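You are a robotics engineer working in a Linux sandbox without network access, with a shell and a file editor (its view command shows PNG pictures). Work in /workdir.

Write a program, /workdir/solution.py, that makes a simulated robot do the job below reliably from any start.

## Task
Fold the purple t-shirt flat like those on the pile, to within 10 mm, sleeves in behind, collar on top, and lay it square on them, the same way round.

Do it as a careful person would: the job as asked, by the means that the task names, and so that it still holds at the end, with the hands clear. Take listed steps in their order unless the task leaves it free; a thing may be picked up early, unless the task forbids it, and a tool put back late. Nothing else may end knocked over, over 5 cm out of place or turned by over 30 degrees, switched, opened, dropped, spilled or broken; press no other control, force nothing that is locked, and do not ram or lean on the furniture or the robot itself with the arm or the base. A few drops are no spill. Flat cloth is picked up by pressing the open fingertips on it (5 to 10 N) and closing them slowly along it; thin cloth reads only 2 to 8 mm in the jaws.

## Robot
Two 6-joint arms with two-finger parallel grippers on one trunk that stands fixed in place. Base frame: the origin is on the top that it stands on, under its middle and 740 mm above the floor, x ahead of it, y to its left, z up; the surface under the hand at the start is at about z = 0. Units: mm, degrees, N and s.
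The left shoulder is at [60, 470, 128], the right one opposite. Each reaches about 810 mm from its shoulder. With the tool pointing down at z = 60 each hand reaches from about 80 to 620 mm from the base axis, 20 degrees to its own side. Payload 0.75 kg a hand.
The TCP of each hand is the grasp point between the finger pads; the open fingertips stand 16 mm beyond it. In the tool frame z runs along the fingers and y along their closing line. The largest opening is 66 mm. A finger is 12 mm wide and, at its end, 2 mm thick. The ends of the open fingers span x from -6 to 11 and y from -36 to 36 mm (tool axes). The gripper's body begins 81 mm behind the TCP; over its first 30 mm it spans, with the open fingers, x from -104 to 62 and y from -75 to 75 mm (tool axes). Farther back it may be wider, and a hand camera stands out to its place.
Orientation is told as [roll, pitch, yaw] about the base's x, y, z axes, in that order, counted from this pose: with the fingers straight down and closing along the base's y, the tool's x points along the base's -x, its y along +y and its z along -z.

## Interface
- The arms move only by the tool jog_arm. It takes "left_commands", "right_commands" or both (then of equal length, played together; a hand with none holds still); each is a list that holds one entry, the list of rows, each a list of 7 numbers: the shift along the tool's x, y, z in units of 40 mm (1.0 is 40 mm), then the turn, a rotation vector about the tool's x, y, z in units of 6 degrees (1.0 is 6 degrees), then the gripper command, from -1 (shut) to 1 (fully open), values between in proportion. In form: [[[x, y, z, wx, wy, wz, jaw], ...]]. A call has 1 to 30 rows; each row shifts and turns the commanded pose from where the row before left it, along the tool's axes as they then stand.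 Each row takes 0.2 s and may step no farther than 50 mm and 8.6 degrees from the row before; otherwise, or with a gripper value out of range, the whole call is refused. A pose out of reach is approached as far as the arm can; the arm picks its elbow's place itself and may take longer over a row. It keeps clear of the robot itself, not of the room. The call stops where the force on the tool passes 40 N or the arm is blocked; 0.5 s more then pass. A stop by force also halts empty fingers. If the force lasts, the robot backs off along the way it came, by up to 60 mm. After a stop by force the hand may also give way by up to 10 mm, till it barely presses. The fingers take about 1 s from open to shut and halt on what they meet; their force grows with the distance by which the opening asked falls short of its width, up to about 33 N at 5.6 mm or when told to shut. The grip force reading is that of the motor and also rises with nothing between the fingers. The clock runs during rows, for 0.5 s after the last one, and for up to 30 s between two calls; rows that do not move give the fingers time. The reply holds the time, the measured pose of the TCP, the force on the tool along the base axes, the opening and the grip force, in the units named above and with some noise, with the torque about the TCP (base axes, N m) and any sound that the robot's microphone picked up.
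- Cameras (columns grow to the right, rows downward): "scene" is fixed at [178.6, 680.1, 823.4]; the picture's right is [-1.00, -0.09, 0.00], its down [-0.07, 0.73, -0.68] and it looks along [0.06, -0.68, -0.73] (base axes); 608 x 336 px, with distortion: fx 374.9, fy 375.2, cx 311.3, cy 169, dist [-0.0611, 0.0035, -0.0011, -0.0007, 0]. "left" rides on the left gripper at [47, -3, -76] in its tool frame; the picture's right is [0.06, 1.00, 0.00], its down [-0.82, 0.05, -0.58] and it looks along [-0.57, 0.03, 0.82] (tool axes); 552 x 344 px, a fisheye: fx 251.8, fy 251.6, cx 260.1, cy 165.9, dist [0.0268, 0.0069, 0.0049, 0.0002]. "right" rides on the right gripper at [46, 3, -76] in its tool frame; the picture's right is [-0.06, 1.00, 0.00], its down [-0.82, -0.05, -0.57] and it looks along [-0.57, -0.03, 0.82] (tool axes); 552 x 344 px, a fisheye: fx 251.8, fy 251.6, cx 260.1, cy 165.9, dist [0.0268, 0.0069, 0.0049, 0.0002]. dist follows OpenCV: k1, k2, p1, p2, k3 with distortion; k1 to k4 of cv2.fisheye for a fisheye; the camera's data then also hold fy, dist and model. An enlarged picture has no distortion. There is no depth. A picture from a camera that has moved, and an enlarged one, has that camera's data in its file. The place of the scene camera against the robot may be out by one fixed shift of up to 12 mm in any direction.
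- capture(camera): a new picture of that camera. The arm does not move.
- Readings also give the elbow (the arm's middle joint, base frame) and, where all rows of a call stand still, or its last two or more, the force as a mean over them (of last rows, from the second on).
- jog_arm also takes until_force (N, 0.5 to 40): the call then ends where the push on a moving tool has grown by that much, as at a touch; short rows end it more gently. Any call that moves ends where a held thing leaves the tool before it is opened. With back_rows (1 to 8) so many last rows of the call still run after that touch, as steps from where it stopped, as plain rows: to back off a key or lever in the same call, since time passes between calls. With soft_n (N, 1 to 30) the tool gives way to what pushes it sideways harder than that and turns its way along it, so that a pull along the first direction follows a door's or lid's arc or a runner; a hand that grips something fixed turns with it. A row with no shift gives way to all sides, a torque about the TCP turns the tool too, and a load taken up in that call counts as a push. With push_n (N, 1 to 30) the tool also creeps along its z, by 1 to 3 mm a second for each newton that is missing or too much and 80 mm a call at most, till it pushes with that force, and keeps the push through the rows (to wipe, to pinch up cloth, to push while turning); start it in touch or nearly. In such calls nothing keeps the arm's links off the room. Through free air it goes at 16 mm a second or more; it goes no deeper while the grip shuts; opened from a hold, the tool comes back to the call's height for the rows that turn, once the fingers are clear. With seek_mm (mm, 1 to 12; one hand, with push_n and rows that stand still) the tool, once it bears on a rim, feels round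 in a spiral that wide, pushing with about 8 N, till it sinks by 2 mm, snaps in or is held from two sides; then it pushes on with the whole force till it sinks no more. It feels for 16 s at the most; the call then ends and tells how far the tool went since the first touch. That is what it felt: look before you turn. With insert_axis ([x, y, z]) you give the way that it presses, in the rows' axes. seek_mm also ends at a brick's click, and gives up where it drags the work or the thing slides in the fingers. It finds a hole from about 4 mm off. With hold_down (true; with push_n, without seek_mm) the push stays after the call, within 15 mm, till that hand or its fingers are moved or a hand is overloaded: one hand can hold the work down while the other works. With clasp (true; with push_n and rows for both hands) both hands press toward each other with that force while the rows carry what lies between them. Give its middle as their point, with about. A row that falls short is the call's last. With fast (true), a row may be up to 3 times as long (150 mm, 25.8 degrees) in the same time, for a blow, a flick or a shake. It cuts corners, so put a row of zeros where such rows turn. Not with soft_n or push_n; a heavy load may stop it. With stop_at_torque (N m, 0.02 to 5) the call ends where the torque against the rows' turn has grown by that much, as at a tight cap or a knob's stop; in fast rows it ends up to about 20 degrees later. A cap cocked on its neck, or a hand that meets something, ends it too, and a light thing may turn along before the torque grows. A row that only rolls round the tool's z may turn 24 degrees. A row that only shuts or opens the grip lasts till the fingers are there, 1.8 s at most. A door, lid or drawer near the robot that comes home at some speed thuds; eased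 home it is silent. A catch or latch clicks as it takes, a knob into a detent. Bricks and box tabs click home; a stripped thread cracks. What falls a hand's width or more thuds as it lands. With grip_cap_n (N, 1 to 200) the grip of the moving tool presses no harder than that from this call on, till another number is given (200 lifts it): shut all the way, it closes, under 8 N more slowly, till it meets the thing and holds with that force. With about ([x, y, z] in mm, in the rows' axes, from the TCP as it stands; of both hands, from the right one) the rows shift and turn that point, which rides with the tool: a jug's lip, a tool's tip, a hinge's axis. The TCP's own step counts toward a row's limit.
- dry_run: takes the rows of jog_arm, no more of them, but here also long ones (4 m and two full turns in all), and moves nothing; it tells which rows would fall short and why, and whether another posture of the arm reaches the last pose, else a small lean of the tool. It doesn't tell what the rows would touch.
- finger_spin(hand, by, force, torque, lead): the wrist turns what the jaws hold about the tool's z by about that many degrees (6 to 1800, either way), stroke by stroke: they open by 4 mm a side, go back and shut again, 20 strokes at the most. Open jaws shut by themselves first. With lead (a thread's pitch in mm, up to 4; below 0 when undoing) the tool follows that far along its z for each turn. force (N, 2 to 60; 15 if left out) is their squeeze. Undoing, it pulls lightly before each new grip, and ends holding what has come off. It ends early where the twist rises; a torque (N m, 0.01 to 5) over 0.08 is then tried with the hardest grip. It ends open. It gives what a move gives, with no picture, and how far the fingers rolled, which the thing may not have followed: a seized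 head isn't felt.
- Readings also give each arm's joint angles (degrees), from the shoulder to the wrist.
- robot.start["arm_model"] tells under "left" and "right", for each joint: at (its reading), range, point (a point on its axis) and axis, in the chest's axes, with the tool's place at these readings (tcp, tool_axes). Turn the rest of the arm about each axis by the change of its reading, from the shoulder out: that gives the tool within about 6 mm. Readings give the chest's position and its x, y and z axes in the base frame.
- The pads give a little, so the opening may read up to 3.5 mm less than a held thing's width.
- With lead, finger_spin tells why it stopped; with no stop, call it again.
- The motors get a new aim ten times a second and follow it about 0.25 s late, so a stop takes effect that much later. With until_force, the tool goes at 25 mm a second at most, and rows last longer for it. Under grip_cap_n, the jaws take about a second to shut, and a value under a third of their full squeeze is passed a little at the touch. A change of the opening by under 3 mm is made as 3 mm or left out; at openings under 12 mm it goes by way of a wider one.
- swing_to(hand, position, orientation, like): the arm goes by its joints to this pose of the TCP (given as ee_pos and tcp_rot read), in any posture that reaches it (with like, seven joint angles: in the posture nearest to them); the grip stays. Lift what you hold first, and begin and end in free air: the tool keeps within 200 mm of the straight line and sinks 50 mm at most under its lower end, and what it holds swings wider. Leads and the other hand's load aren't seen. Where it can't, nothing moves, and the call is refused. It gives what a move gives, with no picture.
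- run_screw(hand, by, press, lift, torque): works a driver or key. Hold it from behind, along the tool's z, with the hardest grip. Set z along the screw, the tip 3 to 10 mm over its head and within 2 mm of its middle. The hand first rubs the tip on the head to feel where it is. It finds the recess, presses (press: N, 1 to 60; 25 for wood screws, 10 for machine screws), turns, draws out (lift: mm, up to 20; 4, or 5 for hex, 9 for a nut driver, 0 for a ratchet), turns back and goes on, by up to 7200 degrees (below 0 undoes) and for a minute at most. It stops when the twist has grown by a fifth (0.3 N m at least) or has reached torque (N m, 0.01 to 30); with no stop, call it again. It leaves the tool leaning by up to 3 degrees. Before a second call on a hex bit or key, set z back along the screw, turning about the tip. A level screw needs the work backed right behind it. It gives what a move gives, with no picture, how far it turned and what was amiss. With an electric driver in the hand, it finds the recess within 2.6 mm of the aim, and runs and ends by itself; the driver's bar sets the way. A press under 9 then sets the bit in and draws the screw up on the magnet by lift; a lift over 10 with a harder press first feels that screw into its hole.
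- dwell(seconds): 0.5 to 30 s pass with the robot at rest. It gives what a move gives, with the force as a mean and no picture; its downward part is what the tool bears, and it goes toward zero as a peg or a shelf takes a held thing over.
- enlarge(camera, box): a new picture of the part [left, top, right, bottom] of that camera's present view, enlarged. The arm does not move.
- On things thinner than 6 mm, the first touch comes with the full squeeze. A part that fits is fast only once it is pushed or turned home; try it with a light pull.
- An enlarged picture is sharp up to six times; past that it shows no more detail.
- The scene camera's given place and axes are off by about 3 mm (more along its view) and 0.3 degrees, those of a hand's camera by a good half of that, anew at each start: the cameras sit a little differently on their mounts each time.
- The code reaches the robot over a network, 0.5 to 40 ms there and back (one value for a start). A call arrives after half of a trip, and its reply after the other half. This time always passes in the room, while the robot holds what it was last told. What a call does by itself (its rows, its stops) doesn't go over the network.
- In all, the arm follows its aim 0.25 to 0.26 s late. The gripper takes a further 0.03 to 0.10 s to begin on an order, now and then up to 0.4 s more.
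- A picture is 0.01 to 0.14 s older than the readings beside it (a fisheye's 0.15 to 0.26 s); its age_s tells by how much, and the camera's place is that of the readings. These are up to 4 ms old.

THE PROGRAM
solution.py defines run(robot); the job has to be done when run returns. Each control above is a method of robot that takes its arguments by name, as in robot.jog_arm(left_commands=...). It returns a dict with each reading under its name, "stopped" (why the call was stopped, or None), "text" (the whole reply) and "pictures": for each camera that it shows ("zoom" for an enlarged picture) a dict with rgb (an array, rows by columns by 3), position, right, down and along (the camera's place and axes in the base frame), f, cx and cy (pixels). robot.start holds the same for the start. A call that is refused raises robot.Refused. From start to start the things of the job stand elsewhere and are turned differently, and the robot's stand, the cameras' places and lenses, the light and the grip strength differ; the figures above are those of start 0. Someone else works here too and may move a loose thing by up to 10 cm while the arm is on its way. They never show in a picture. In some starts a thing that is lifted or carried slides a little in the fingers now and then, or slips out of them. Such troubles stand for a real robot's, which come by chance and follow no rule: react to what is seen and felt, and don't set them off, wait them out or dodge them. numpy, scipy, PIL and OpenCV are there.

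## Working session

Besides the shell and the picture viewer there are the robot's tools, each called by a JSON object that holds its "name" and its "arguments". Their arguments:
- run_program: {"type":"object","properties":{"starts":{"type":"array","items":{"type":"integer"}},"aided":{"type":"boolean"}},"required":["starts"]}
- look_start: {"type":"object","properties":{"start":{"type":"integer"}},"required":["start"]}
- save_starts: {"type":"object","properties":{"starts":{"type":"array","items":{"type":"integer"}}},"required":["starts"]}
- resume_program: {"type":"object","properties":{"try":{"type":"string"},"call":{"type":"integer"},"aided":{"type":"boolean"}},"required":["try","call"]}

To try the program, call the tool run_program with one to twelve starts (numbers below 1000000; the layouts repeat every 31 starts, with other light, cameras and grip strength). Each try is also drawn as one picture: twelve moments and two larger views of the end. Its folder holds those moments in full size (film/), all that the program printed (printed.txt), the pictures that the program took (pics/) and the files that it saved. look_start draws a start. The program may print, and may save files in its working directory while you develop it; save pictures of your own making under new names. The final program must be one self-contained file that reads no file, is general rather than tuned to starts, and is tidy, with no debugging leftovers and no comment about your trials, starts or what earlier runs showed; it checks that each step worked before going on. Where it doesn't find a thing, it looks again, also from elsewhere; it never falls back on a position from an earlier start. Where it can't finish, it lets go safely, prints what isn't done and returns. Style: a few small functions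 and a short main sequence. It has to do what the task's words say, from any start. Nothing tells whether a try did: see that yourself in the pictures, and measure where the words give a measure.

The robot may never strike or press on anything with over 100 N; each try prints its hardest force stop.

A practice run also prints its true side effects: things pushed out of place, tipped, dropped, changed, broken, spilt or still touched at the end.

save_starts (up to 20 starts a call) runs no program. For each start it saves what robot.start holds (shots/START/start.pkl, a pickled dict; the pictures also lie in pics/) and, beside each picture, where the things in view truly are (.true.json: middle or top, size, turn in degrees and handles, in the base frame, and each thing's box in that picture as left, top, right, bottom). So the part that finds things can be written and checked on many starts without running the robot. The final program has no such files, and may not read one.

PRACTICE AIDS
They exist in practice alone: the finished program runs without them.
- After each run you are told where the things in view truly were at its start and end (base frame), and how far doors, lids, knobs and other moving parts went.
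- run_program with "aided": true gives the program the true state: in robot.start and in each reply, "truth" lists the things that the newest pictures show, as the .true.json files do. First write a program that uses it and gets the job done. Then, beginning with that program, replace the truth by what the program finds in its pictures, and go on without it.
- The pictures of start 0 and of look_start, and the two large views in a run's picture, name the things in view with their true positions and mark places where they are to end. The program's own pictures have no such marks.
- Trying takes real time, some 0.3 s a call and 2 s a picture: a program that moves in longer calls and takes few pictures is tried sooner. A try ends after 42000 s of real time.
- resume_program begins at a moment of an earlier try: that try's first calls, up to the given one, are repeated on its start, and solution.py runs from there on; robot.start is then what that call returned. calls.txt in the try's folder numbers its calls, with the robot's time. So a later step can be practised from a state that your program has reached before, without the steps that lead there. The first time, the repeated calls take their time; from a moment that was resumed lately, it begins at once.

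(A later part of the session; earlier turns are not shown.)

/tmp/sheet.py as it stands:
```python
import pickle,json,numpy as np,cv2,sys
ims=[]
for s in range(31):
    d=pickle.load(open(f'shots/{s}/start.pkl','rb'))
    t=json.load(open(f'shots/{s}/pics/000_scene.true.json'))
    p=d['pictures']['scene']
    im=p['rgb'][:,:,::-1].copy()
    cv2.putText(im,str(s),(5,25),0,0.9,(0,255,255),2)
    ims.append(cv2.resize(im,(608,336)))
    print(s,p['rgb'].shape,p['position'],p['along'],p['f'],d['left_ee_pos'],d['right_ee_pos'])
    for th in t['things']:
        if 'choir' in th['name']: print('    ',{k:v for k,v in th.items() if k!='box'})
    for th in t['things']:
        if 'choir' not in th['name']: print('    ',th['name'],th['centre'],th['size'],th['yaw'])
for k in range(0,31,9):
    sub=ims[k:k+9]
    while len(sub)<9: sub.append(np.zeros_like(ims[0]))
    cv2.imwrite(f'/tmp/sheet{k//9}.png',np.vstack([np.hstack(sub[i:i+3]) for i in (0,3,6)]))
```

```bash
cd /workdir && cat dev/e2.py && cat dev/charts.py && cat dev/sheet.py
```

```text
from lib import *
from scipy import ndimage as ni
PARK={'left':[260,640,260],'right':[280,-520,260]}
def park(b,hs=SH,**k):
    b.go({h:(b.cmd[h][0]-b.cmd[h][1][:,2]*max(0,120-b.cmd[h][0][2]),None,1) for h in hs},{h:(*lean(h,PARK[h],az(h,PARK[h])),1) for h in hs},tag='park')
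def survey(b,pile,name):
    cam=b.cap('scene'); m=rect(cam,classes(cam['rgb'])[0])>1
    d=np.stack([GX,GY],-1)-pile['centre'][:2]; R=Ro.from_euler('z',pile['yaw'],degrees=True).as_matrix()[:2,:2]
    o=cam['position']; ex=np.zeros_like(m)
    for z in (0,30,62):
        q=(o[:2]+(np.stack([GX,GY],-1)-o[:2])*(o[2]-z)/(o[2]-3)-pile['centre'][:2])@R
        ex|=(abs(q[...,0])<108)&(abs(q[...,1])<128)
    m=ni.binary_opening(ni.binary_fill_holes(m&~ex),iterations=2); l,n=ni.label(m); sz=ni.sum(m,l,range(1,n+1))
    m=np.isin(l,1+np.nonzero(sz>300)[0]); P=np.c_[GX[m],GY[m]]
    z=zoom_on(b,cam,[*(P.min(0)+P.max(0))/2,0],max(150,np.ptp(P,axis=0).max()*0.55))
    im=rect(z,z['rgb'])[:,:,::-1].copy()
    for k,c in enumerate(b.shirt()['own_corners']+[b.shirt()['neck']]): cv2.circle(im,tuple(px(A(c))[0].astype(int)),3,[(0,0,255),(0,128,255),(255,255,0),(0,255,0),(255,255,255)][k],-1)
    b.im=im; b.name=name; cv2.imwrite(f'map_{name}.png',im)
    return P
def tip(P,d,inset=22):
    s=P@d; e=P[s.argmax()]; near=P[np.linalg.norm(P-e,axis=1)<45]; inn=unit(near.mean(0)-e)
    return e+inn*inset,ang(inn)
def pinch(b,T,v):
    Q={h:pinch_pose(h,*T[h]) for h in T}; op=[1,0.5,1,0.5][v%4]
    for h in T:
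        cv2.drawMarker(b.im,tuple(px(T[h][0])[0].astype(int)),(0,255,255),0,10); print('pinch',h,T[h],Q[h][1:])
    cv2.imwrite(f'map_{b.name}.png',b.im)
    at=lambda z,j:{h:(tcp([*T[h][0],z],Q[h][0]),Q[h][0],j) for h in T}
    b.go(at(110,op),at(45,op),tag='above')
    for h in T: b.cap(h)
    if v%4<2:
        b.go(at(4,op),tag='down')
        b.go(dict(at(4,op),n=3),dict(at(4,-1),n=6,ramp=1),dict(at(4,-1),n=2),tag='push',push_n=6)
    else:
        b.go(dict(at(-6,op),step=30),tag='down')
        b.go(dict(at(-6,-1),n=6,ramp=1),tag='shut')
    for h in T: b.cap(h)
    return {h:Q[h][1] for h in T}
def carry(b,Y,pts,tag,**k):
    b.go(*[dict({h:(*lean(h,p[h],Y[h]),None) for h in Y},**k) for p in pts],tag=tag)
def line(a,c,n=3): return [{h:A(a[h])+(A(c[h])-A(a[h]))*i/n for h in a} for i in range(1,n+1)]
def release(b,hs):
    b.go(dict({h:(None,None,0.3) for h in hs},n=1),tag='open'); park(b)
def calib(b,book):
    rng=np.random.default_rng(start_no()); c=A(book['centre']); n=0
    while n<36:
        R=ori(rng.uniform(-60,70),rng.uniform(-15,45),rng.uniform(-120,120)); dist=rng.uniform(230,420)
        look=R@unit([-0.3,0,0.95]); camp=c+[*rng.uniform(-40,40,2),0]-look*dist; p=camp-R@[46,3,-76]
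        j=ik('right',p,R)
        if look[2]>-0.75 or p[2]<130 or p[0]>540 or p[1]<-560 or p[0]<230 or not ok('right',p,R,8) or abs(j[3])>60 or j[4]<20 or abs(j[5])>130: continue
        if Ro.from_matrix(b.cmd['right'][1].T@R).magnitude()>1.6: continue
        b.go(dict(right=(p,R,1)),dict(right=(None,None,1),n=2)); cam=b.cap('right'); n+=1
        json.dump({k:v for k,v in b.r.items() if k.startswith('right_')},open(f'cal_{n:02d}.json','w'))
        import pickle; pickle.dump(cam,open(f'cal_{n:02d}.pkl','wb'))
    b.go(dict(right=([350,-470,250],ori(0),1)))
def run(robot):
    logto(); b=Bot(robot); s=start_no(); v=[2,4,6,7,8,12,14,16,19,21,25,18].index(s); print(time.ctime(),'variant',v)
    T0=json.load(open(f'/workdir/shots/{s}/pics/000_scene.true.json'))['things']
    pile=max([t for t in T0 if 'folded' in t['name']],key=lambda t:t['centre'][2]); pile['centre']=A(pile['centre'])
    if s in (2,4,8,19): calib(b,[t for t in T0 if 'book' in t['name']][0])
    park(b); P=survey(b,pile,'0')
    g=tip(P,dirv([0,45,90][v//4]),35); R,yaw,_=pinch_pose('left',g[0],g[1]+90)
    b.go(dict(left=(tcp([*g[0],110],R),R,0.6)),dict(left=(tcp([*g[0],4],R),R,0.6)),dict(left=(None,None,-1)),tag='grab')
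    y0=max(-40,pile['centre'][1]+190) if pile['centre'][0]>200 else -40
    Y={'left':yaw}; a={'left':[400,y0+30,470]}; c={'left':[390,520,25]}
    carry(b,Y,[{'left':[*g[0],200]},a],'lift'); Y={'left':0}
    carry(b,Y,line(a,c),'lay'); release(b,Y); P=survey(b,pile,'1')
    g=tip(P,dirv(-90)); Y=pinch(b,{'left':g},v); a={'left':[400,y0,600]}; c={'left':[390,y0+570,25]}
    carry(b,Y,[{'left':[*g[0],200]},a],'lift'); b.cap('scene'); Y={'left':0}
    carry(b,Y,line(a,c),'lay'); release(b,Y); P=survey(b,pile,'2')
    T={'left':tip(P,dirv(90)),'right':tip(P,dirv(-90))}; D=np.linalg.norm(T['left'][0]-T['right'][0]); print('D',D)
    for k in (3,4,5):
        Y=pinch(b,T,v); Y={h:az(h,[400,150+(250 if h=='left' else -250)]) for h in Y} if k==3 else Y
        yc=140 if k==3 else 170
        pair=lambda x,z,w:{'left':[x,yc+w/2,z],'right':[x,yc-w/2,z]}
        H=400 if k==3 else 450
        carry(b,Y,[{h:[*T[h][0],200] for h in T},pair(250,H,D-40)],'lift')
        for i in range(9):
            carry(b,Y,[pair(250,H,D+i*20)],'stretch')
            e=b.cmd['left'][0][1]-b.r['left_ee_pos'][1]-(b.cmd['right'][0][1]-b.r['right_ee_pos'][1])
            if i==0: e0=e
            if i and e-e0>8: break
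        D=D+i*20-15; print('stretched',D); b.cap('scene')
        carry(b,Y,[pair(200,H-60,D)]+line(pair(200,H-60,D),pair(540,25,D),4),'lay'); release(b,Y); P=survey(b,pile,str(k))
        oc=A(b.shirt()['own_corners'])[:,:2]; ce=A(b.shirt()['centre'])[:2]
        q=oc[2:] if (k==3 or v%2) else oc[:2]
        q=q[np.argsort(q[:,1]-0.3*q[:,0]*0)]
        T={h:(p+unit(ce-p)*22,ang(ce-p)) for h,p in zip(('right','left'),q)}
        D=330 if (k==3 or v%2) else 220
        if k==4: break
    print(time.ctime())
"""charts.py RUN scale ncol [x0,x1,y0,y1] start:pattern ...  -> /tmp/a.png (x up, y left)"""
import sys,glob,pickle,numpy as np,cv2,os,re
run=sys.argv[1]; sc=float(sys.argv[2]); nc=int(sys.argv[3]); win=sys.argv[4]; ims=[]
for a in sys.argv[5:]:
    s,pat=(a.split(':')+['*'])[:2]; r=run
    if '/' in s: r,s=s.split('/')
    d=f'/workdir/runs/{r}_start{s}' if r!='m' else f'/tmp/m_start{s}'
    fs=[f for f in sorted(glob.glob(d+'/c[0-9]*.pkl')) if pat=='*' or re.search(pat,os.path.basename(f)[1:-4])]
    if os.environ.get('LAST'): fs=fs[-int(os.environ['LAST']):]
    for f in fs:
        c=pickle.load(open(f,'rb')); H,W=c['seen'].shape; cell=c.get('cell',2.)
        if win=='all': x0,y0=c['corner']; x1,y1=x0+H*cell,y0+W*cell
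        elif win[0]=='c':
            R=float(win[1:]); m=np.concatenate([np.reshape(l,(-1,2)) for l in c['lines']]) if c['lines'] else np.array([c['corner']+np.array([H,W])*cell/2]); m=(m.min(0)+m.max(0))/2; x0,x1,y0,y1=m[0]-R,m[0]+R,m[1]-R,m[1]+R
        else: x0,x1,y0,y1=map(float,win.split(','))
        h,w=int((x1-x0)*sc),int((y1-y0)*sc)
        M=np.float32([[-1/sc/cell,0,(y1-c['corner'][1])/cell],[0,-1/sc/cell,(x1-c['corner'][0])/cell]])
        src=c['rgb'][:,:,::-1]
        if sc*cell<0.8: src=cv2.GaussianBlur(src,(0,0),0.35/(sc*cell))
        im=cv2.warpAffine(src,M,(w,h),flags=cv2.WARP_INVERSE_MAP|cv2.INTER_LINEAR)
        g=float(os.environ.get('GAM',0.8)); im=(255*(im/255.)**g).astype(np.uint8)
        px=lambda p:np.c_[(y1-np.atleast_2d(p)[:,1])*sc,(x1-np.atleast_2d(p)[:,0])*sc].round().astype(np.int32)
        if not os.environ.get('NOL'):
            for l in c['lines']: cv2.polylines(im,[px(l)],True,(0,200,0),1)
        for m in c['marks']: cv2.drawMarker(im,tuple(px(m)[0]),(0,255,255),0,9)
        t=c['truth']
        if t and not os.environ.get('NOT'):
            for k,p in enumerate(t['own_corners']+[t['neck']]): cv2.circle(im,tuple(px(p)[0]),2,[(0,0,255),(0,128,255),(255,255,0),(0,255,0),(255,255,255)][k],-1)
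        if c['pile'] and os.environ.get('PILE'):
            p=c['pile']; a=np.radians(p['yaw']); R=np.array([[np.cos(a),np.sin(a)],[-np.sin(a),np.cos(a)]])
            cv2.polylines(im,[px(np.array([[1,1],[1,-1],[-1,-1],[-1,1]])*[94.5,114.5]@R+p['centre'][:2])],True,(0,0,255),1)
        n=f"{s} {os.path.basename(f)[1:-4]}"+(f" z{t['top_z']:.0f}" if t else '')
        cv2.putText(im,n,(2,11),0,0.4,(0,0,0),3); cv2.putText(im,n,(2,11),0,0.4,(0,255,255),1); ims.append(im)
    if os.environ.get('ROW'):
        while len(ims)%nc: ims.append(np.zeros_like(ims[0]))
h=max(i.shape[0] for i in ims); w=max(i.shape[1] for i in ims)
ims=[np.pad(i,((0,h-i.shape[0]+1),(0,w-i.shape[1]+1),(0,0))) for i in ims]
while len(ims)%nc: ims.append(np.zeros_like(ims[0]))
cv2.imwrite(os.environ.get('OUT','/tmp/a.png'),np.vstack([np.hstack(ims[i:i+nc]) for i in range(0,len(ims),nc)]))
import sys,cv2,numpy as np,glob,os
# usage: sheet.py ncol width files...
nc=int(sys.argv[1]); W=int(sys.argv[2]); fs=sys.argv[3:]
ims=[]
for f in fs:
    im=cv2.imread(f)
    if im is None: im=np.zeros((336,608,3),np.uint8)
    H=int(W*float(os.environ.get('AR',0.6))); s=min(W/im.shape[1],H/im.shape[0])
    im=cv2.resize(im,None,fx=s,fy=s,interpolation=cv2.INTER_AREA if s<1 else cv2.INTER_CUBIC)
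    o=np.zeros((H,W,3),np.uint8); o[:im.shape[0],:im.shape[1]]=im[:H,:W]
    t=f.split('/'); name=(next((x for x in t if 'start' in x),'').replace('_start','/')+' '+t[-1][:-4])
    cv2.putText(o,name,(3,13),0,0.45,(0,0,0),3); cv2.putText(o,name,(3,13),0,0.45,(0,255,255),1); ims.append(o)
while len(ims)%nc: ims.append(np.zeros_like(ims[0]))
cv2.imwrite('/tmp/a.png',np.vstack([np.hstack(ims[i:i+nc]) for i in range(0,len(ims),nc)]))
```

```bash
cd /workdir && cat dev/lib.py; ls runs/006_start2 runs/006_start2/film; cat runs/006_start2/log.txt | cut -c1-220 | head -80
```

```text
import time, os, sys, json, numpy as np, cv2
from scipy.spatial.transform import Rotation as Ro
R0=np.diag([-1.,1,-1])
SH={'left':np.array([60,470,128.]),'right':np.array([60,-470,128.])}
A=np.array
def ori(yaw,tilt=0,roll=0):
    return Ro.from_euler('ZY',[yaw,-tilt],degrees=True).as_matrix()@R0@Ro.from_euler('z',roll,degrees=True).as_matrix()
def az(h,p): return float(np.degrees(np.arctan2(p[1]-SH[h][1],p[0]-SH[h][0])))
def pose(r,h): return A(r[h+'_ee_pos'],float), Ro.from_euler('xyz',r[h+'_tcp_rot'],degrees=True).as_matrix()@R0
def ik(h,p,R):
    w=A(p,float)-200*R[:,2]-SH[h]
    a=np.arctan2(w[1],w[0]); rr=np.hypot(w[0],w[1]); d=np.linalg.norm(w)
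    L1,L2=305.94,300.
    if d>L1+L2-.5: return None
    el=np.arctan2(w[2],rr)
    up=el+np.arccos((L1*L1+d*d-L2*L2)/(2*L1*d))
    fo=el-np.arccos((L2*L2+d*d-L1*L1)/(2*L2*d))
    j2=90-np.degrees(up)-11.31; j3=-np.degrees(fo)+90-j2
    F=ori(np.degrees(a),90+np.degrees(fo))
    M=F.T@R
    j5=np.degrees(np.arccos(np.clip(M[2,2],-1,1))); j4=np.degrees(np.arctan2(M[1,2],M[0,2]))
    if abs(j4)>110: j5=-j5; j4=j4-180*np.sign(j4)
    N=(Ro.from_euler('ZY',[j4,j5],degrees=True).as_matrix()).T@M
    j6=np.degrees(np.arctan2(N[1,0],N[0,0]))
    return A([np.degrees(a),j2,j3,j4,j5,j6])
def ok(h,p,R,m=3):
    j=ik(h,p,R)
    return j is not None and -104+m<j[1]<70-m and 2+m+12<j[2]<178-m and -105+m<j[4]<126-m and abs(j[5])<170
class Bot:
    def __init__(s,robot,cmd=None):
        s.robot=robot; s.r=robot.start; s.t0=time.time(); s.n=0
        s.cmd={h:[*pose(s.r,h),1.0 if s.r[h+'_finger_gap']>30 else -1.0] for h in SH}
        s.truth=s.r.get('truth')
    def call(s,name,tag='',**k):
        t=time.time(); r=getattr(s.robot,name)(**k); s.n+=1
        if r.get('truth'): s.truth=r['truth']
        if 'left_ee_pos' in r:
            dt=r['time']-s.r['time']; s.r=r
            msg=f"#{s.n} {name} {tag} t={r['time']:.1f} dt={dt:.1f} real={time.time()-t:.0f} stop={r['stopped']}"
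            for h in SH:
                if h+'_commands' in k or k.get('hand')==h:
                    msg+=f"\n    {h[0]} p={r[h+'_ee_pos']} e={np.round(pose(r,h)[0]-s.cmd[h][0],1).tolist()} rot={r[h+'_tcp_rot']} F={r[h+'_wrist_force']} gap={r[h+'_finger_gap']} j={np.round(r[h+'_joint angles']).astype(int).tolist()}"
            extra=[l for l in r['text'].split('\n') if not l.startswith(('left_','right_','time','chest','left joints','right joints'))]
            if extra: msg+='\n    '+' | '.join(extra)
            sh=s.shirt()
            if sh: msg+=f"\n    own={A(sh['own_corners']).astype(int).tolist()} neck={sh['neck']} open={sh['lies_open']} top={sh['top_z']}"
            print(msg,flush=True)
        return r
    def shirt(s):
        for t in s.truth or []:
            if 'choir' in t['name']: return t
    def cap(s,c):
        p=s.call('capture',camera=c)['pictures'][c]; print(f'#{s.n} capture {c}',flush=True); return p
    def zoom(s,c,box):
        p=s.call('enlarge',camera=c,box=[int(b) for b in box])['pictures']['zoom']; print(f'#{s.n} zoom {c}',flush=True); return p
    def go(s,*legs,tag='',step=48,turn=8.4,**opt):
        """each leg: dict(left=(p,R,jaw), right=..., n=rows); None keeps"""
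        hands=[h for h in SH if any(h in l for l in legs)]
        rows={h:[] for h in hands}; ends=[]
        cur={h:list(s.cmd[h]) for h in hands}
        for l in legs:
            tgt={h:[c if v is None else (A(v,float) if i<2 else v) for i,(c,v) in enumerate(zip(cur[h],l.get(h,(None,)*3)))] for h in hands}
            rv={h:Ro.from_matrix(cur[h][1].T@tgt[h][1]).as_rotvec() for h in hands}
            n=l.get('n',1)
            for h in hands: n=max(n,int(np.ceil(np.linalg.norm(tgt[h][0]-cur[h][0])/l.get('step',step))),int(np.ceil(np.degrees(np.linalg.norm(rv[h]))/turn)))
            for h in hands:
                if h in l and not ok(h,tgt[h][0],tgt[h][1],0): print('  !! reach',h,tgt[h][0].round(),ik(h,*tgt[h][:2]))
            for i in range(n):
                e={}
                for h in hands:
                    Ri=cur[h][1]@Ro.from_rotvec(rv[h]*i/n).as_matrix()
                    d=(tgt[h][0]-cur[h][0])/n
                    jaw=cur[h][2]+(tgt[h][2]-cur[h][2])*(i+1)/n if l.get('ramp') else tgt[h][2]
                    rows[h].append([float(x) for x in [*(Ri.T@d/40),*(np.degrees(rv[h])/n/6),jaw]])
                    e[h]=[cur[h][0]+d*(i+1),cur[h][1]@Ro.from_rotvec(rv[h]*(i+1)/n).as_matrix(),jaw]
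                ends.append(e)
            cur=tgt
        for i in range(0,len(ends),30):
            s.cmd.update(ends[min(i+29,len(ends)-1)])
            r=s.call('jog_arm',tag,**{h+'_commands':[rows[h][i:i+30]] for h in hands},**opt)
            if r['stopped'] or 'push_n' in opt:
                for h in hands: s.cmd[h][:2]=pose(r,h)
            if r['stopped']: break
        return r
def project(cam,P):
    P=np.atleast_2d(P).astype(float)-cam['position']
    c=P@A([cam['right'],cam['down'],cam['along']]).T
    m=cam.get('model'); f=cam['f']; fy=cam.get('fy',f)
    if m=='fisheye':
        r=np.hypot(c[:,0],c[:,1])+1e-9; th=np.arctan2(r,c[:,2]); k=cam['dist']
        s=th*(1+k[0]*th**2+k[1]*th**4+k[2]*th**6+k[3]*th**8)/r; x,y=c[:,0]*s,c[:,1]*s
    else:
        x,y=c[:,0]/c[:,2],c[:,1]/c[:,2]
        if m:
            k=cam['dist']; r2=x*x+y*y; g=1+k[0]*r2+k[1]*r2*r2+k[4]*r2**3
            x,y=x*g+2*k[2]*x*y+k[3]*(r2+2*x*x),y*g+k[2]*(r2+2*y*y)+2*k[3]*x*y
    return np.c_[f*x+cam['cx'],fy*y+cam['cy']]
def rays(cam,uv):
    uv=np.atleast_2d(uv).astype(float); f=cam['f']; fy=cam.get('fy',f); m=cam.get('model')
    K=A([[f,0,cam['cx']],[0,fy,cam['cy']],[0,0,1]])
    if m=='fisheye': n=cv2.fisheye.undistortPoints(uv[:,None],K,A(cam['dist']))[:,0]
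    else: n=cv2.undistortPoints(uv[:,None],K,A(cam['dist']) if m else None)[:,0]
    d=np.c_[n,np.ones(len(n))]@A([cam['right'],cam['down'],cam['along']])
    return d/np.linalg.norm(d,axis=1)[:,None]
def on_plane(cam,uv,z=0):
    d=rays(cam,uv); o=A(cam['position']); return o+d*((z-o[2])/d[:,2])[:,None]
def load(path):
    c=json.load(open(path[:-4]+'.json')); c={k:A(v) if isinstance(v,list) else v for k,v in c.items()}
    c['rgb']=cv2.imread(path)[:,:,::-1].copy(); return c
def zoom_on(b,cam,P,half):
    u=project(cam,P)[0]; d=np.linalg.norm(A(P)-cam['position']); h=half*cam['f']/d; w=h*1.3
    return b.zoom('scene',[max(0,u[0]-w),max(0,u[1]-h),min(608,u[0]+w),min(336,u[1]+h)])

def logto():
    sys.stdout=open('log.txt','w',buffering=1)
def start_no(): return int(os.getcwd().split('start')[-1].split('_')[0])
def unit(v): v=A(v,float); return v/np.linalg.norm(v)
def ang(v): return float(np.degrees(np.arctan2(v[1],v[0])))
def dirv(a): return A([np.cos(np.radians(a)),np.sin(np.radians(a))])
def wrap(a,m=360): return (a+m/2)%m-m/2
def tcp(tip,R): return A(tip,float)-16*R[:,2]
def lean(h,tip,yaw,least=0):
    a=az(h,tip)
    for t in range(least,130,3):
        R=ori(a,t,wrap(a-yaw))
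        if ok(h,tcp(tip,R),R,6): return tcp(tip,R),R
    print('  !! no lean',h,tip); R=ori(a,np.degrees(np.arctan2(np.hypot(*(A(tip)-SH[h])[:2]),128-tip[2])),wrap(a-yaw)); return tcp(tip,R),R
def pinch_pose(h,xy,along):
    """fingers close across the direction 'along' (deg)"""
    a=az(h,xy); y0=a+wrap(along-a,180); best=None
    for dv in range(-60,61,10):
        for t in range(0,46,5):
            R=ori(y0+dv,t)
            if all(ok(h,tcp([*xy,z],R),R,6) for z in (0,110)):
                c=abs(dv)+t*0.8
                if best is None or c<best[0]: best=(c,R,y0+dv,t)
                break
    return best[1:] if best else (ori(a,45),a,45)
RES=2.; X0,X1,Y0,Y1=-100,760,-460,680
GX,GY=np.meshgrid(np.arange(X1,X0,-RES),np.arange(Y1,Y0,-RES),indexing='ij')
def classes(rgb):
    f=cv2.GaussianBlur(rgb.astype(np.float32),(0,0),0.8); s=f.sum(2)+20
    pur=np.minimum((f[...,2]-f[...,1])/s/0.04,(f[...,0]-f[...,1])/s/0.025)
    return pur,s
def rect(cam,img,z=3):
    u=project(cam,np.c_[GX.ravel(),GY.ravel(),np.full(GX.size,z)]).astype(np.float32).reshape(*GX.shape,2)
    return cv2.remap(img,u[...,0],u[...,1],cv2.INTER_LINEAR)
def px(p): p=np.atleast_2d(p); return np.c_[(Y1-p[:,1])/RES,(X1-p[:,0])/RES]
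runs/006_start2:
cal_01.json
cal_01.pkl
cal_02.json
cal_02.pkl
cal_03.json
cal_03.pkl
cal_04.json
cal_04.pkl
cal_05.json
cal_05.pkl
cal_06.json
cal_06.pkl
cal_07.json
cal_07.pkl
cal_08.json
cal_08.pkl
cal_09.json
cal_09.pkl
cal_10.json
cal_10.pkl
cal_11.json
cal_11.pkl
cal_12.json
cal_12.pkl
cal_13.json
cal_13.pkl
cal_14.json
cal_14.pkl
cal_15.json
cal_15.pkl
cal_16.json
cal_16.pkl
cal_17.json
cal_17.pkl
cal_18.json
cal_18.pkl
cal_19.json
cal_19.pkl
cal_20.json
cal_20.pkl
cal_21.json
cal_21.pkl
cal_22.json
cal_22.pkl
cal_23.json
cal_23.pkl
cal_24.json
cal_24.pkl
cal_25.json
cal_25.pkl
cal_26.json
cal_26.pkl
cal_27.json
cal_27.pkl
cal_28.json
cal_28.pkl
cal_29.json
cal_29.pkl
cal_30.json
cal_30.pkl
cal_31.json
cal_31.pkl
cal_32.json
cal_32.pkl
cal_33.json
cal_33.pkl
cal_34.json
cal_34.pkl
cal_35.json
cal_35.pkl
cal_36.json
cal_36.pkl
calls.txt
film
film.png
log.txt
map_0.png
map_1.png
map_2.png
map_3.png
map_4.png
pics
printed.txt
solution.py

runs/006_start2/film:
00_0s.png
01_20s.png
02_33s.png
03_53s.png
04_70s.png
05_85s.png
06_99s.png
07_118s.png
08_140s.png
09_155s.png
10_176s.png
11_184s.png
Fri Jan  1 19:08:19 2027 variant 0
#1 jog_arm  t=2.9 dt=2.9 real=2 stop=None
    r p=[496.9, -358.3, 229.6] e=[-2.5, -1.7, -0.9] rot=[20.1, -1.3, -79.9] F=[-3.2, -1.3, -1.2] gap=66.0 j=[16, 4, 0, 86, -3, 69, 96]
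    own=[[140, 146, 2], [169, 197, 2], [138, 169, 23], [201, 112, 1]] neck=[222.0, 172.0, 3.0] open=0.21 top=78.0
#2 capture right
#3 jog_arm  t=5.9 dt=3.0 real=2 stop=None
    r p=[479.8, -466.4, 211.8] e=[-1.9, 1.7, -1.9] rot=[10.9, -9.7, 0.5] F=[-5.0, 1.7, -1.9] gap=66.0 j=[-5, 6, 0, 87, 12, 79, -8]
    own=[[140, 146, 2], [169, 197, 2], [138, 169, 23], [201, 112, 1]] neck=[222.0, 172.0, 3.0] open=0.21 top=78.0
#4 capture right
#5 jog_arm  t=8.4 dt=2.5 real=2 stop=None
    r p=[512.0, -360.2, 188.7] e=[0.4, -1.6, -0.6] rot=[-2.1, 3.5, -62.6] F=[-6.6, -1.5, -1.6] gap=66.0 j=[12, 24, 0, 64, 3, 95, 75]
    own=[[140, 146, 2], [169, 197, 2], [138, 169, 23], [201, 112, 1]] neck=[222.0, 172.0, 3.0] open=0.21 top=78.0
#6 capture right
#7 jog_arm  t=9.9 dt=1.5 real=2 stop=None
    r p=[477.1, -291.7, 250.2] e=[-0.7, -0.7, -11.7] rot=[-2.2, -11.9, -44.5] F=[0.6, 0.0, -2.5] gap=66.0 j=[28, 18, 0, 62, -12, 98, 71]
    own=[[140, 146, 2], [169, 197, 2], [138, 169, 23], [201, 112, 1]] neck=[222.0, 172.0, 3.0] open=0.21 top=78.0
#8 capture right
#9 jog_arm  t=12.3 dt=2.4 real=2 stop=None
    r p=[483.4, -483.0, 233.8] e=[0.2, -0.5, 4.0] rot=[9.5, -17.7, 7.8] F=[0.8, 0.5, 2.0] gap=66.0 j=[-8, 2, 0, 88, 14, 75, -20]
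    own=[[140, 146, 2], [169, 197, 2], [138, 169, 23], [201, 112, 1]] neck=[222.0, 172.0, 3.0] open=0.21 top=78.0
#10 capture right
#11 jog_arm  t=14.6 dt=2.3 real=2 stop=None
    r p=[483.2, -489.7, 319.5] e=[-1.6, -1.3, 0.9] rot=[-2.1, 1.3, 58.7] F=[-6.4, -0.6, -5.2] gap=66.0 j=[-2, 17, 0, 49, -2, 113, -61]
    own=[[140, 146, 2], [169, 197, 2], [138, 169, 23], [201, 112, 1]] neck=[222.0, 172.0, 3.0] open=0.21 top=78.0
#12 capture right
#13 jog_arm  t=17.1 dt=2.5 real=2 stop=None
    r p=[482.0, -436.4, 178.4] e=[0.9, 2.9, -2.7] rot=[-30.0, 7.3, 115.9] F=[5.2, 1.2, 1.9] gap=66.0 j=[2, -5, 0, 111, 9, 44, -121]
    own=[[140, 146, 2], [169, 197, 2], [138, 169, 23], [201, 112, 1]] neck=[222.0, 172.0, 3.0] open=0.21 top=78.0
#14 capture right
#15 jog_arm  t=20.1 dt=3.0 real=2 stop=None
    r p=[460.0, -430.8, 299.3] e=[-1.9, -1.2, -1.8] rot=[-13.0, -2.6, 41.3] F=[-5.4, -1.6, -3.8] gap=66.0 j=[10, 4, 0, 73, -10, 94, -32]
    own=[[140, 146, 2], [169, 197, 2], [138, 169, 23], [201, 112, 1]] neck=[222.0, 172.0, 3.0] open=0.21 top=78.0
#16 capture right
#17 jog_arm  t=21.6 dt=1.5 real=1 stop=None
    r p=[468.7, -496.1, 292.4] e=[-1.0, 1.6, -1.3] rot=[3.7, -4.1, 25.6] F=[-6.2, 1.3, -3.9] gap=66.0 j=[-6, 11, 0, 64, 5, 104, -31]
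    own=[[140, 146, 2], [169, 197, 2], [138, 169, 23], [201, 112, 1]] neck=[222.0, 172.0, 3.0] open=0.21 top=78.0
#18 capture right
#19 jog_arm  t=24.5 dt=2.9 real=2 stop=None
    r p=[490.8, -503.5, 174.0] e=[0.9, 1.0, 2.5] rot=[39.7, 17.5, -41.3] F=[1.5, 0.3, 1.9] gap=66.0 j=[-23, 13, 0, 94, 44, 79, 14]
    own=[[140, 146, 2], [169, 197, 2], [138, 169, 23], [201, 112, 1]] neck=[222.0, 172.0, 3.0] open=0.21 top=78.0
#20 capture right
#21 jog_arm  t=26.9 dt=2.4 real=2 stop=None
    r p=[491.5, -325.1, 181.3] e=[-2.4, 0.7, -1.9] rot=[-1.3, -22.5, -51.8] F=[-4.6, -2.3, -1.5] gap=66.0 j=[28, 16, 0, 80, -23, 82, 83]
    own=[[140, 146, 2], [169, 197, 2], [138, 169, 23], [201, 112, 1]] neck=[222.0, 172.0, 3.0] open=0.21 top=78.0
#22 capture right
#23 jog_arm  t=29.0 dt=2.1 real=2 stop=None
    r p=[537.4, -419.6, 198.2] e=[-0.6, 0.4, -0.9] rot=[-1.9, -1.3, -10.1] F=[-6.7, -0.4, -2.5] gap=66.0 j=[7, 24, 0, 62, -2, 93, 17]
    own=[[140, 146, 2], [169, 197, 2], [138, 169, 23], [201, 112, 1]] neck=[222.0, 172.0, 3.0] open=0.21 top=78.0
#24 capture right
#25 jog_arm  t=30.5 dt=1.5 real=1 stop=None
    r p=[454.8, -327.4, 226.8] e=[4.8, 1.5, -4.6] rot=[-14.1, -7.9, 6.0] F=[5.4, 2.0, 2.0] gap=66.0 j=[27, 10, 0, 79, -16, 89, 22]
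    own=[[140, 146, 2], [169, 197, 2], [138, 169, 23], [201, 112, 1]] neck=[222.0, 172.0, 3.0] open=0.21 top=78.0
#26 capture right
#27 jog_arm  t=33.4 dt=2.9 real=2 stop=None
    r p=[525.4, -461.5, 219.4] e=[-2.3, 1.0, -0.9] rot=[-13.7, 3.4, 87.6] F=[-6.2, 1.2, -2.8] gap=66.0 j=[3, 12, 0, 78, -5, 77, -84]
    own=[[140, 146, 2], [169, 197, 2], [138, 169, 23], [201, 112, 1]] neck=[222.0, 172.0, 3.0] open=0.21 top=78.0
#28 capture right
#29 jog_arm  t=36.1 dt=2.7 real=2 stop=None
    r p=[390.9, -478.7, 284.5] e=[0.7, 0.8, -0.3] rot=[-1.4, -22.7, 16.0] F=[4.9, -0.4, 2.9] gap=66.0 j=[-6, -19, 0, 102, 7, 76, -22]
    own=[[140, 146, 2], [169, 197, 2], [138, 169, 23], [201, 112, 1]] neck=[222.0, 172.0, 3.0] open=0.21 top=78.0
#30 capture right
#31 jog_arm  t=38.3 dt=2.2 real=2 stop=None
    r p=[400.7, -327.2, 289.2] e=[-3.2, -0.5, -2.6] rot=[-29.1, 2.2, 45.1] F=[-3.9, -3.1, -3.1] gap=66.0 j=[38, -1, 0, 85, -29, 94, -10]
    own=[[140, 146, 2], [169, 197, 2], [138, 169, 23], [201, 112, 1]] neck=[222.0, 172.0, 3.0] open=0.21 top=78.0
#32 capture right
#33 jog_arm  t=40.4 dt=2.1 real=2 stop=None
    r p=[502.9, -512.8, 276.3] e=[-2.4, -1.2, -2.7] rot=[-9.6, -7.5, 85.5] F=[-6.6, 1.7, -3.7] gap=66.0 j=[-9, 12, 0, 66, 8, 93, -93]
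    own=[[140, 146, 2], [169, 197, 2], [138, 169, 23], [201, 112, 1]] neck=[222.0, 172.0, 3.0] open=0.21 top=78.0
#34 capture right
#35 jog_arm  t=43.0 dt=2.6 real=2 stop=None
    r p=[486.5, -455.7, 199.2] e=[2.1, -2.2, -4.3] rot=[6.0, -9.1, 24.2] F=[5.6, -0.7, 2.8] gap=66.0 j=[-2, 9, 0, 84, 10, 81, -28]
    own=[[140, 146, 2], [169, 197, 2], [138, 169, 23], [201, 112, 1]] neck=[222.0, 172.0, 3.0] open=0.21 top=78.0
#36 capture right
#37 jog_arm  t=44.7 dt=1.7 real=1 stop=None
    r p=[469.7, -465.5, 318.5] e=[0.5, -1.9, -8.2] rot=[-11.0, -0.5, 52.3] F=[-1.2, 0.4, -3.4] gap=66.0 j=[4, 7, 0, 64, -7, 100, -50]
    own=[[140, 146, 2], [169, 197, 2], [138, 169, 23], [201, 112, 1]] neck=[222.0, 172.0, 3.0] open=0.21 top=78.0
#38 capture right
#39 jog_arm  t=47.2 dt=2.5 real=2 stop=None
    r p=[472.1, -428.4, 299.1] e=[2.6, -1.6, -3.0] rot=[-16.8, 9.0, 118.4] F=[5.7, 0.8, 2.3] gap=66.0 j=[7, -1, 0, 79, -2, 82, -113]
    own=[[140, 146, 2], [169, 197, 2], [138, 169, 23], [201, 112, 1]] neck=[222.0, 172.0, 3.0] open=0.21 top=78.0
```

View /workdir/start0/pics/000_scene.png

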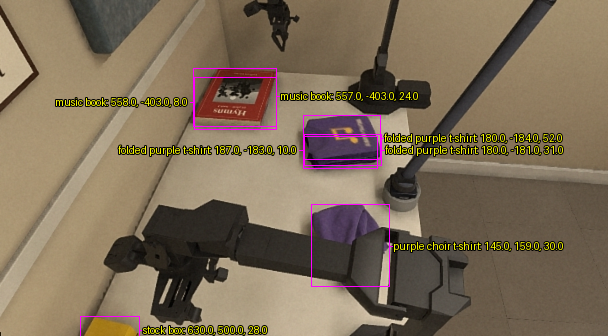

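```bash
cd /workdir && AR=0.76 python dev/sheet.py 5 380 $(for s in 2 4 6 7 8 12; do for k in 0 1 2 3 4; do echo runs/006_start$s/map_$k.png; done; done) && cp /tmp/a.png /tmp/a1.png && AR=0.76 python dev/sheet.py 5 380 $(for s in 14 16 18 19 21 25; do for k in 0 1 2 3 4; do echo runs/006_start$s/map_$k.png; done; done) && cp /tmp/a.png /tmp/a2.png
```

```text
(no output)
```

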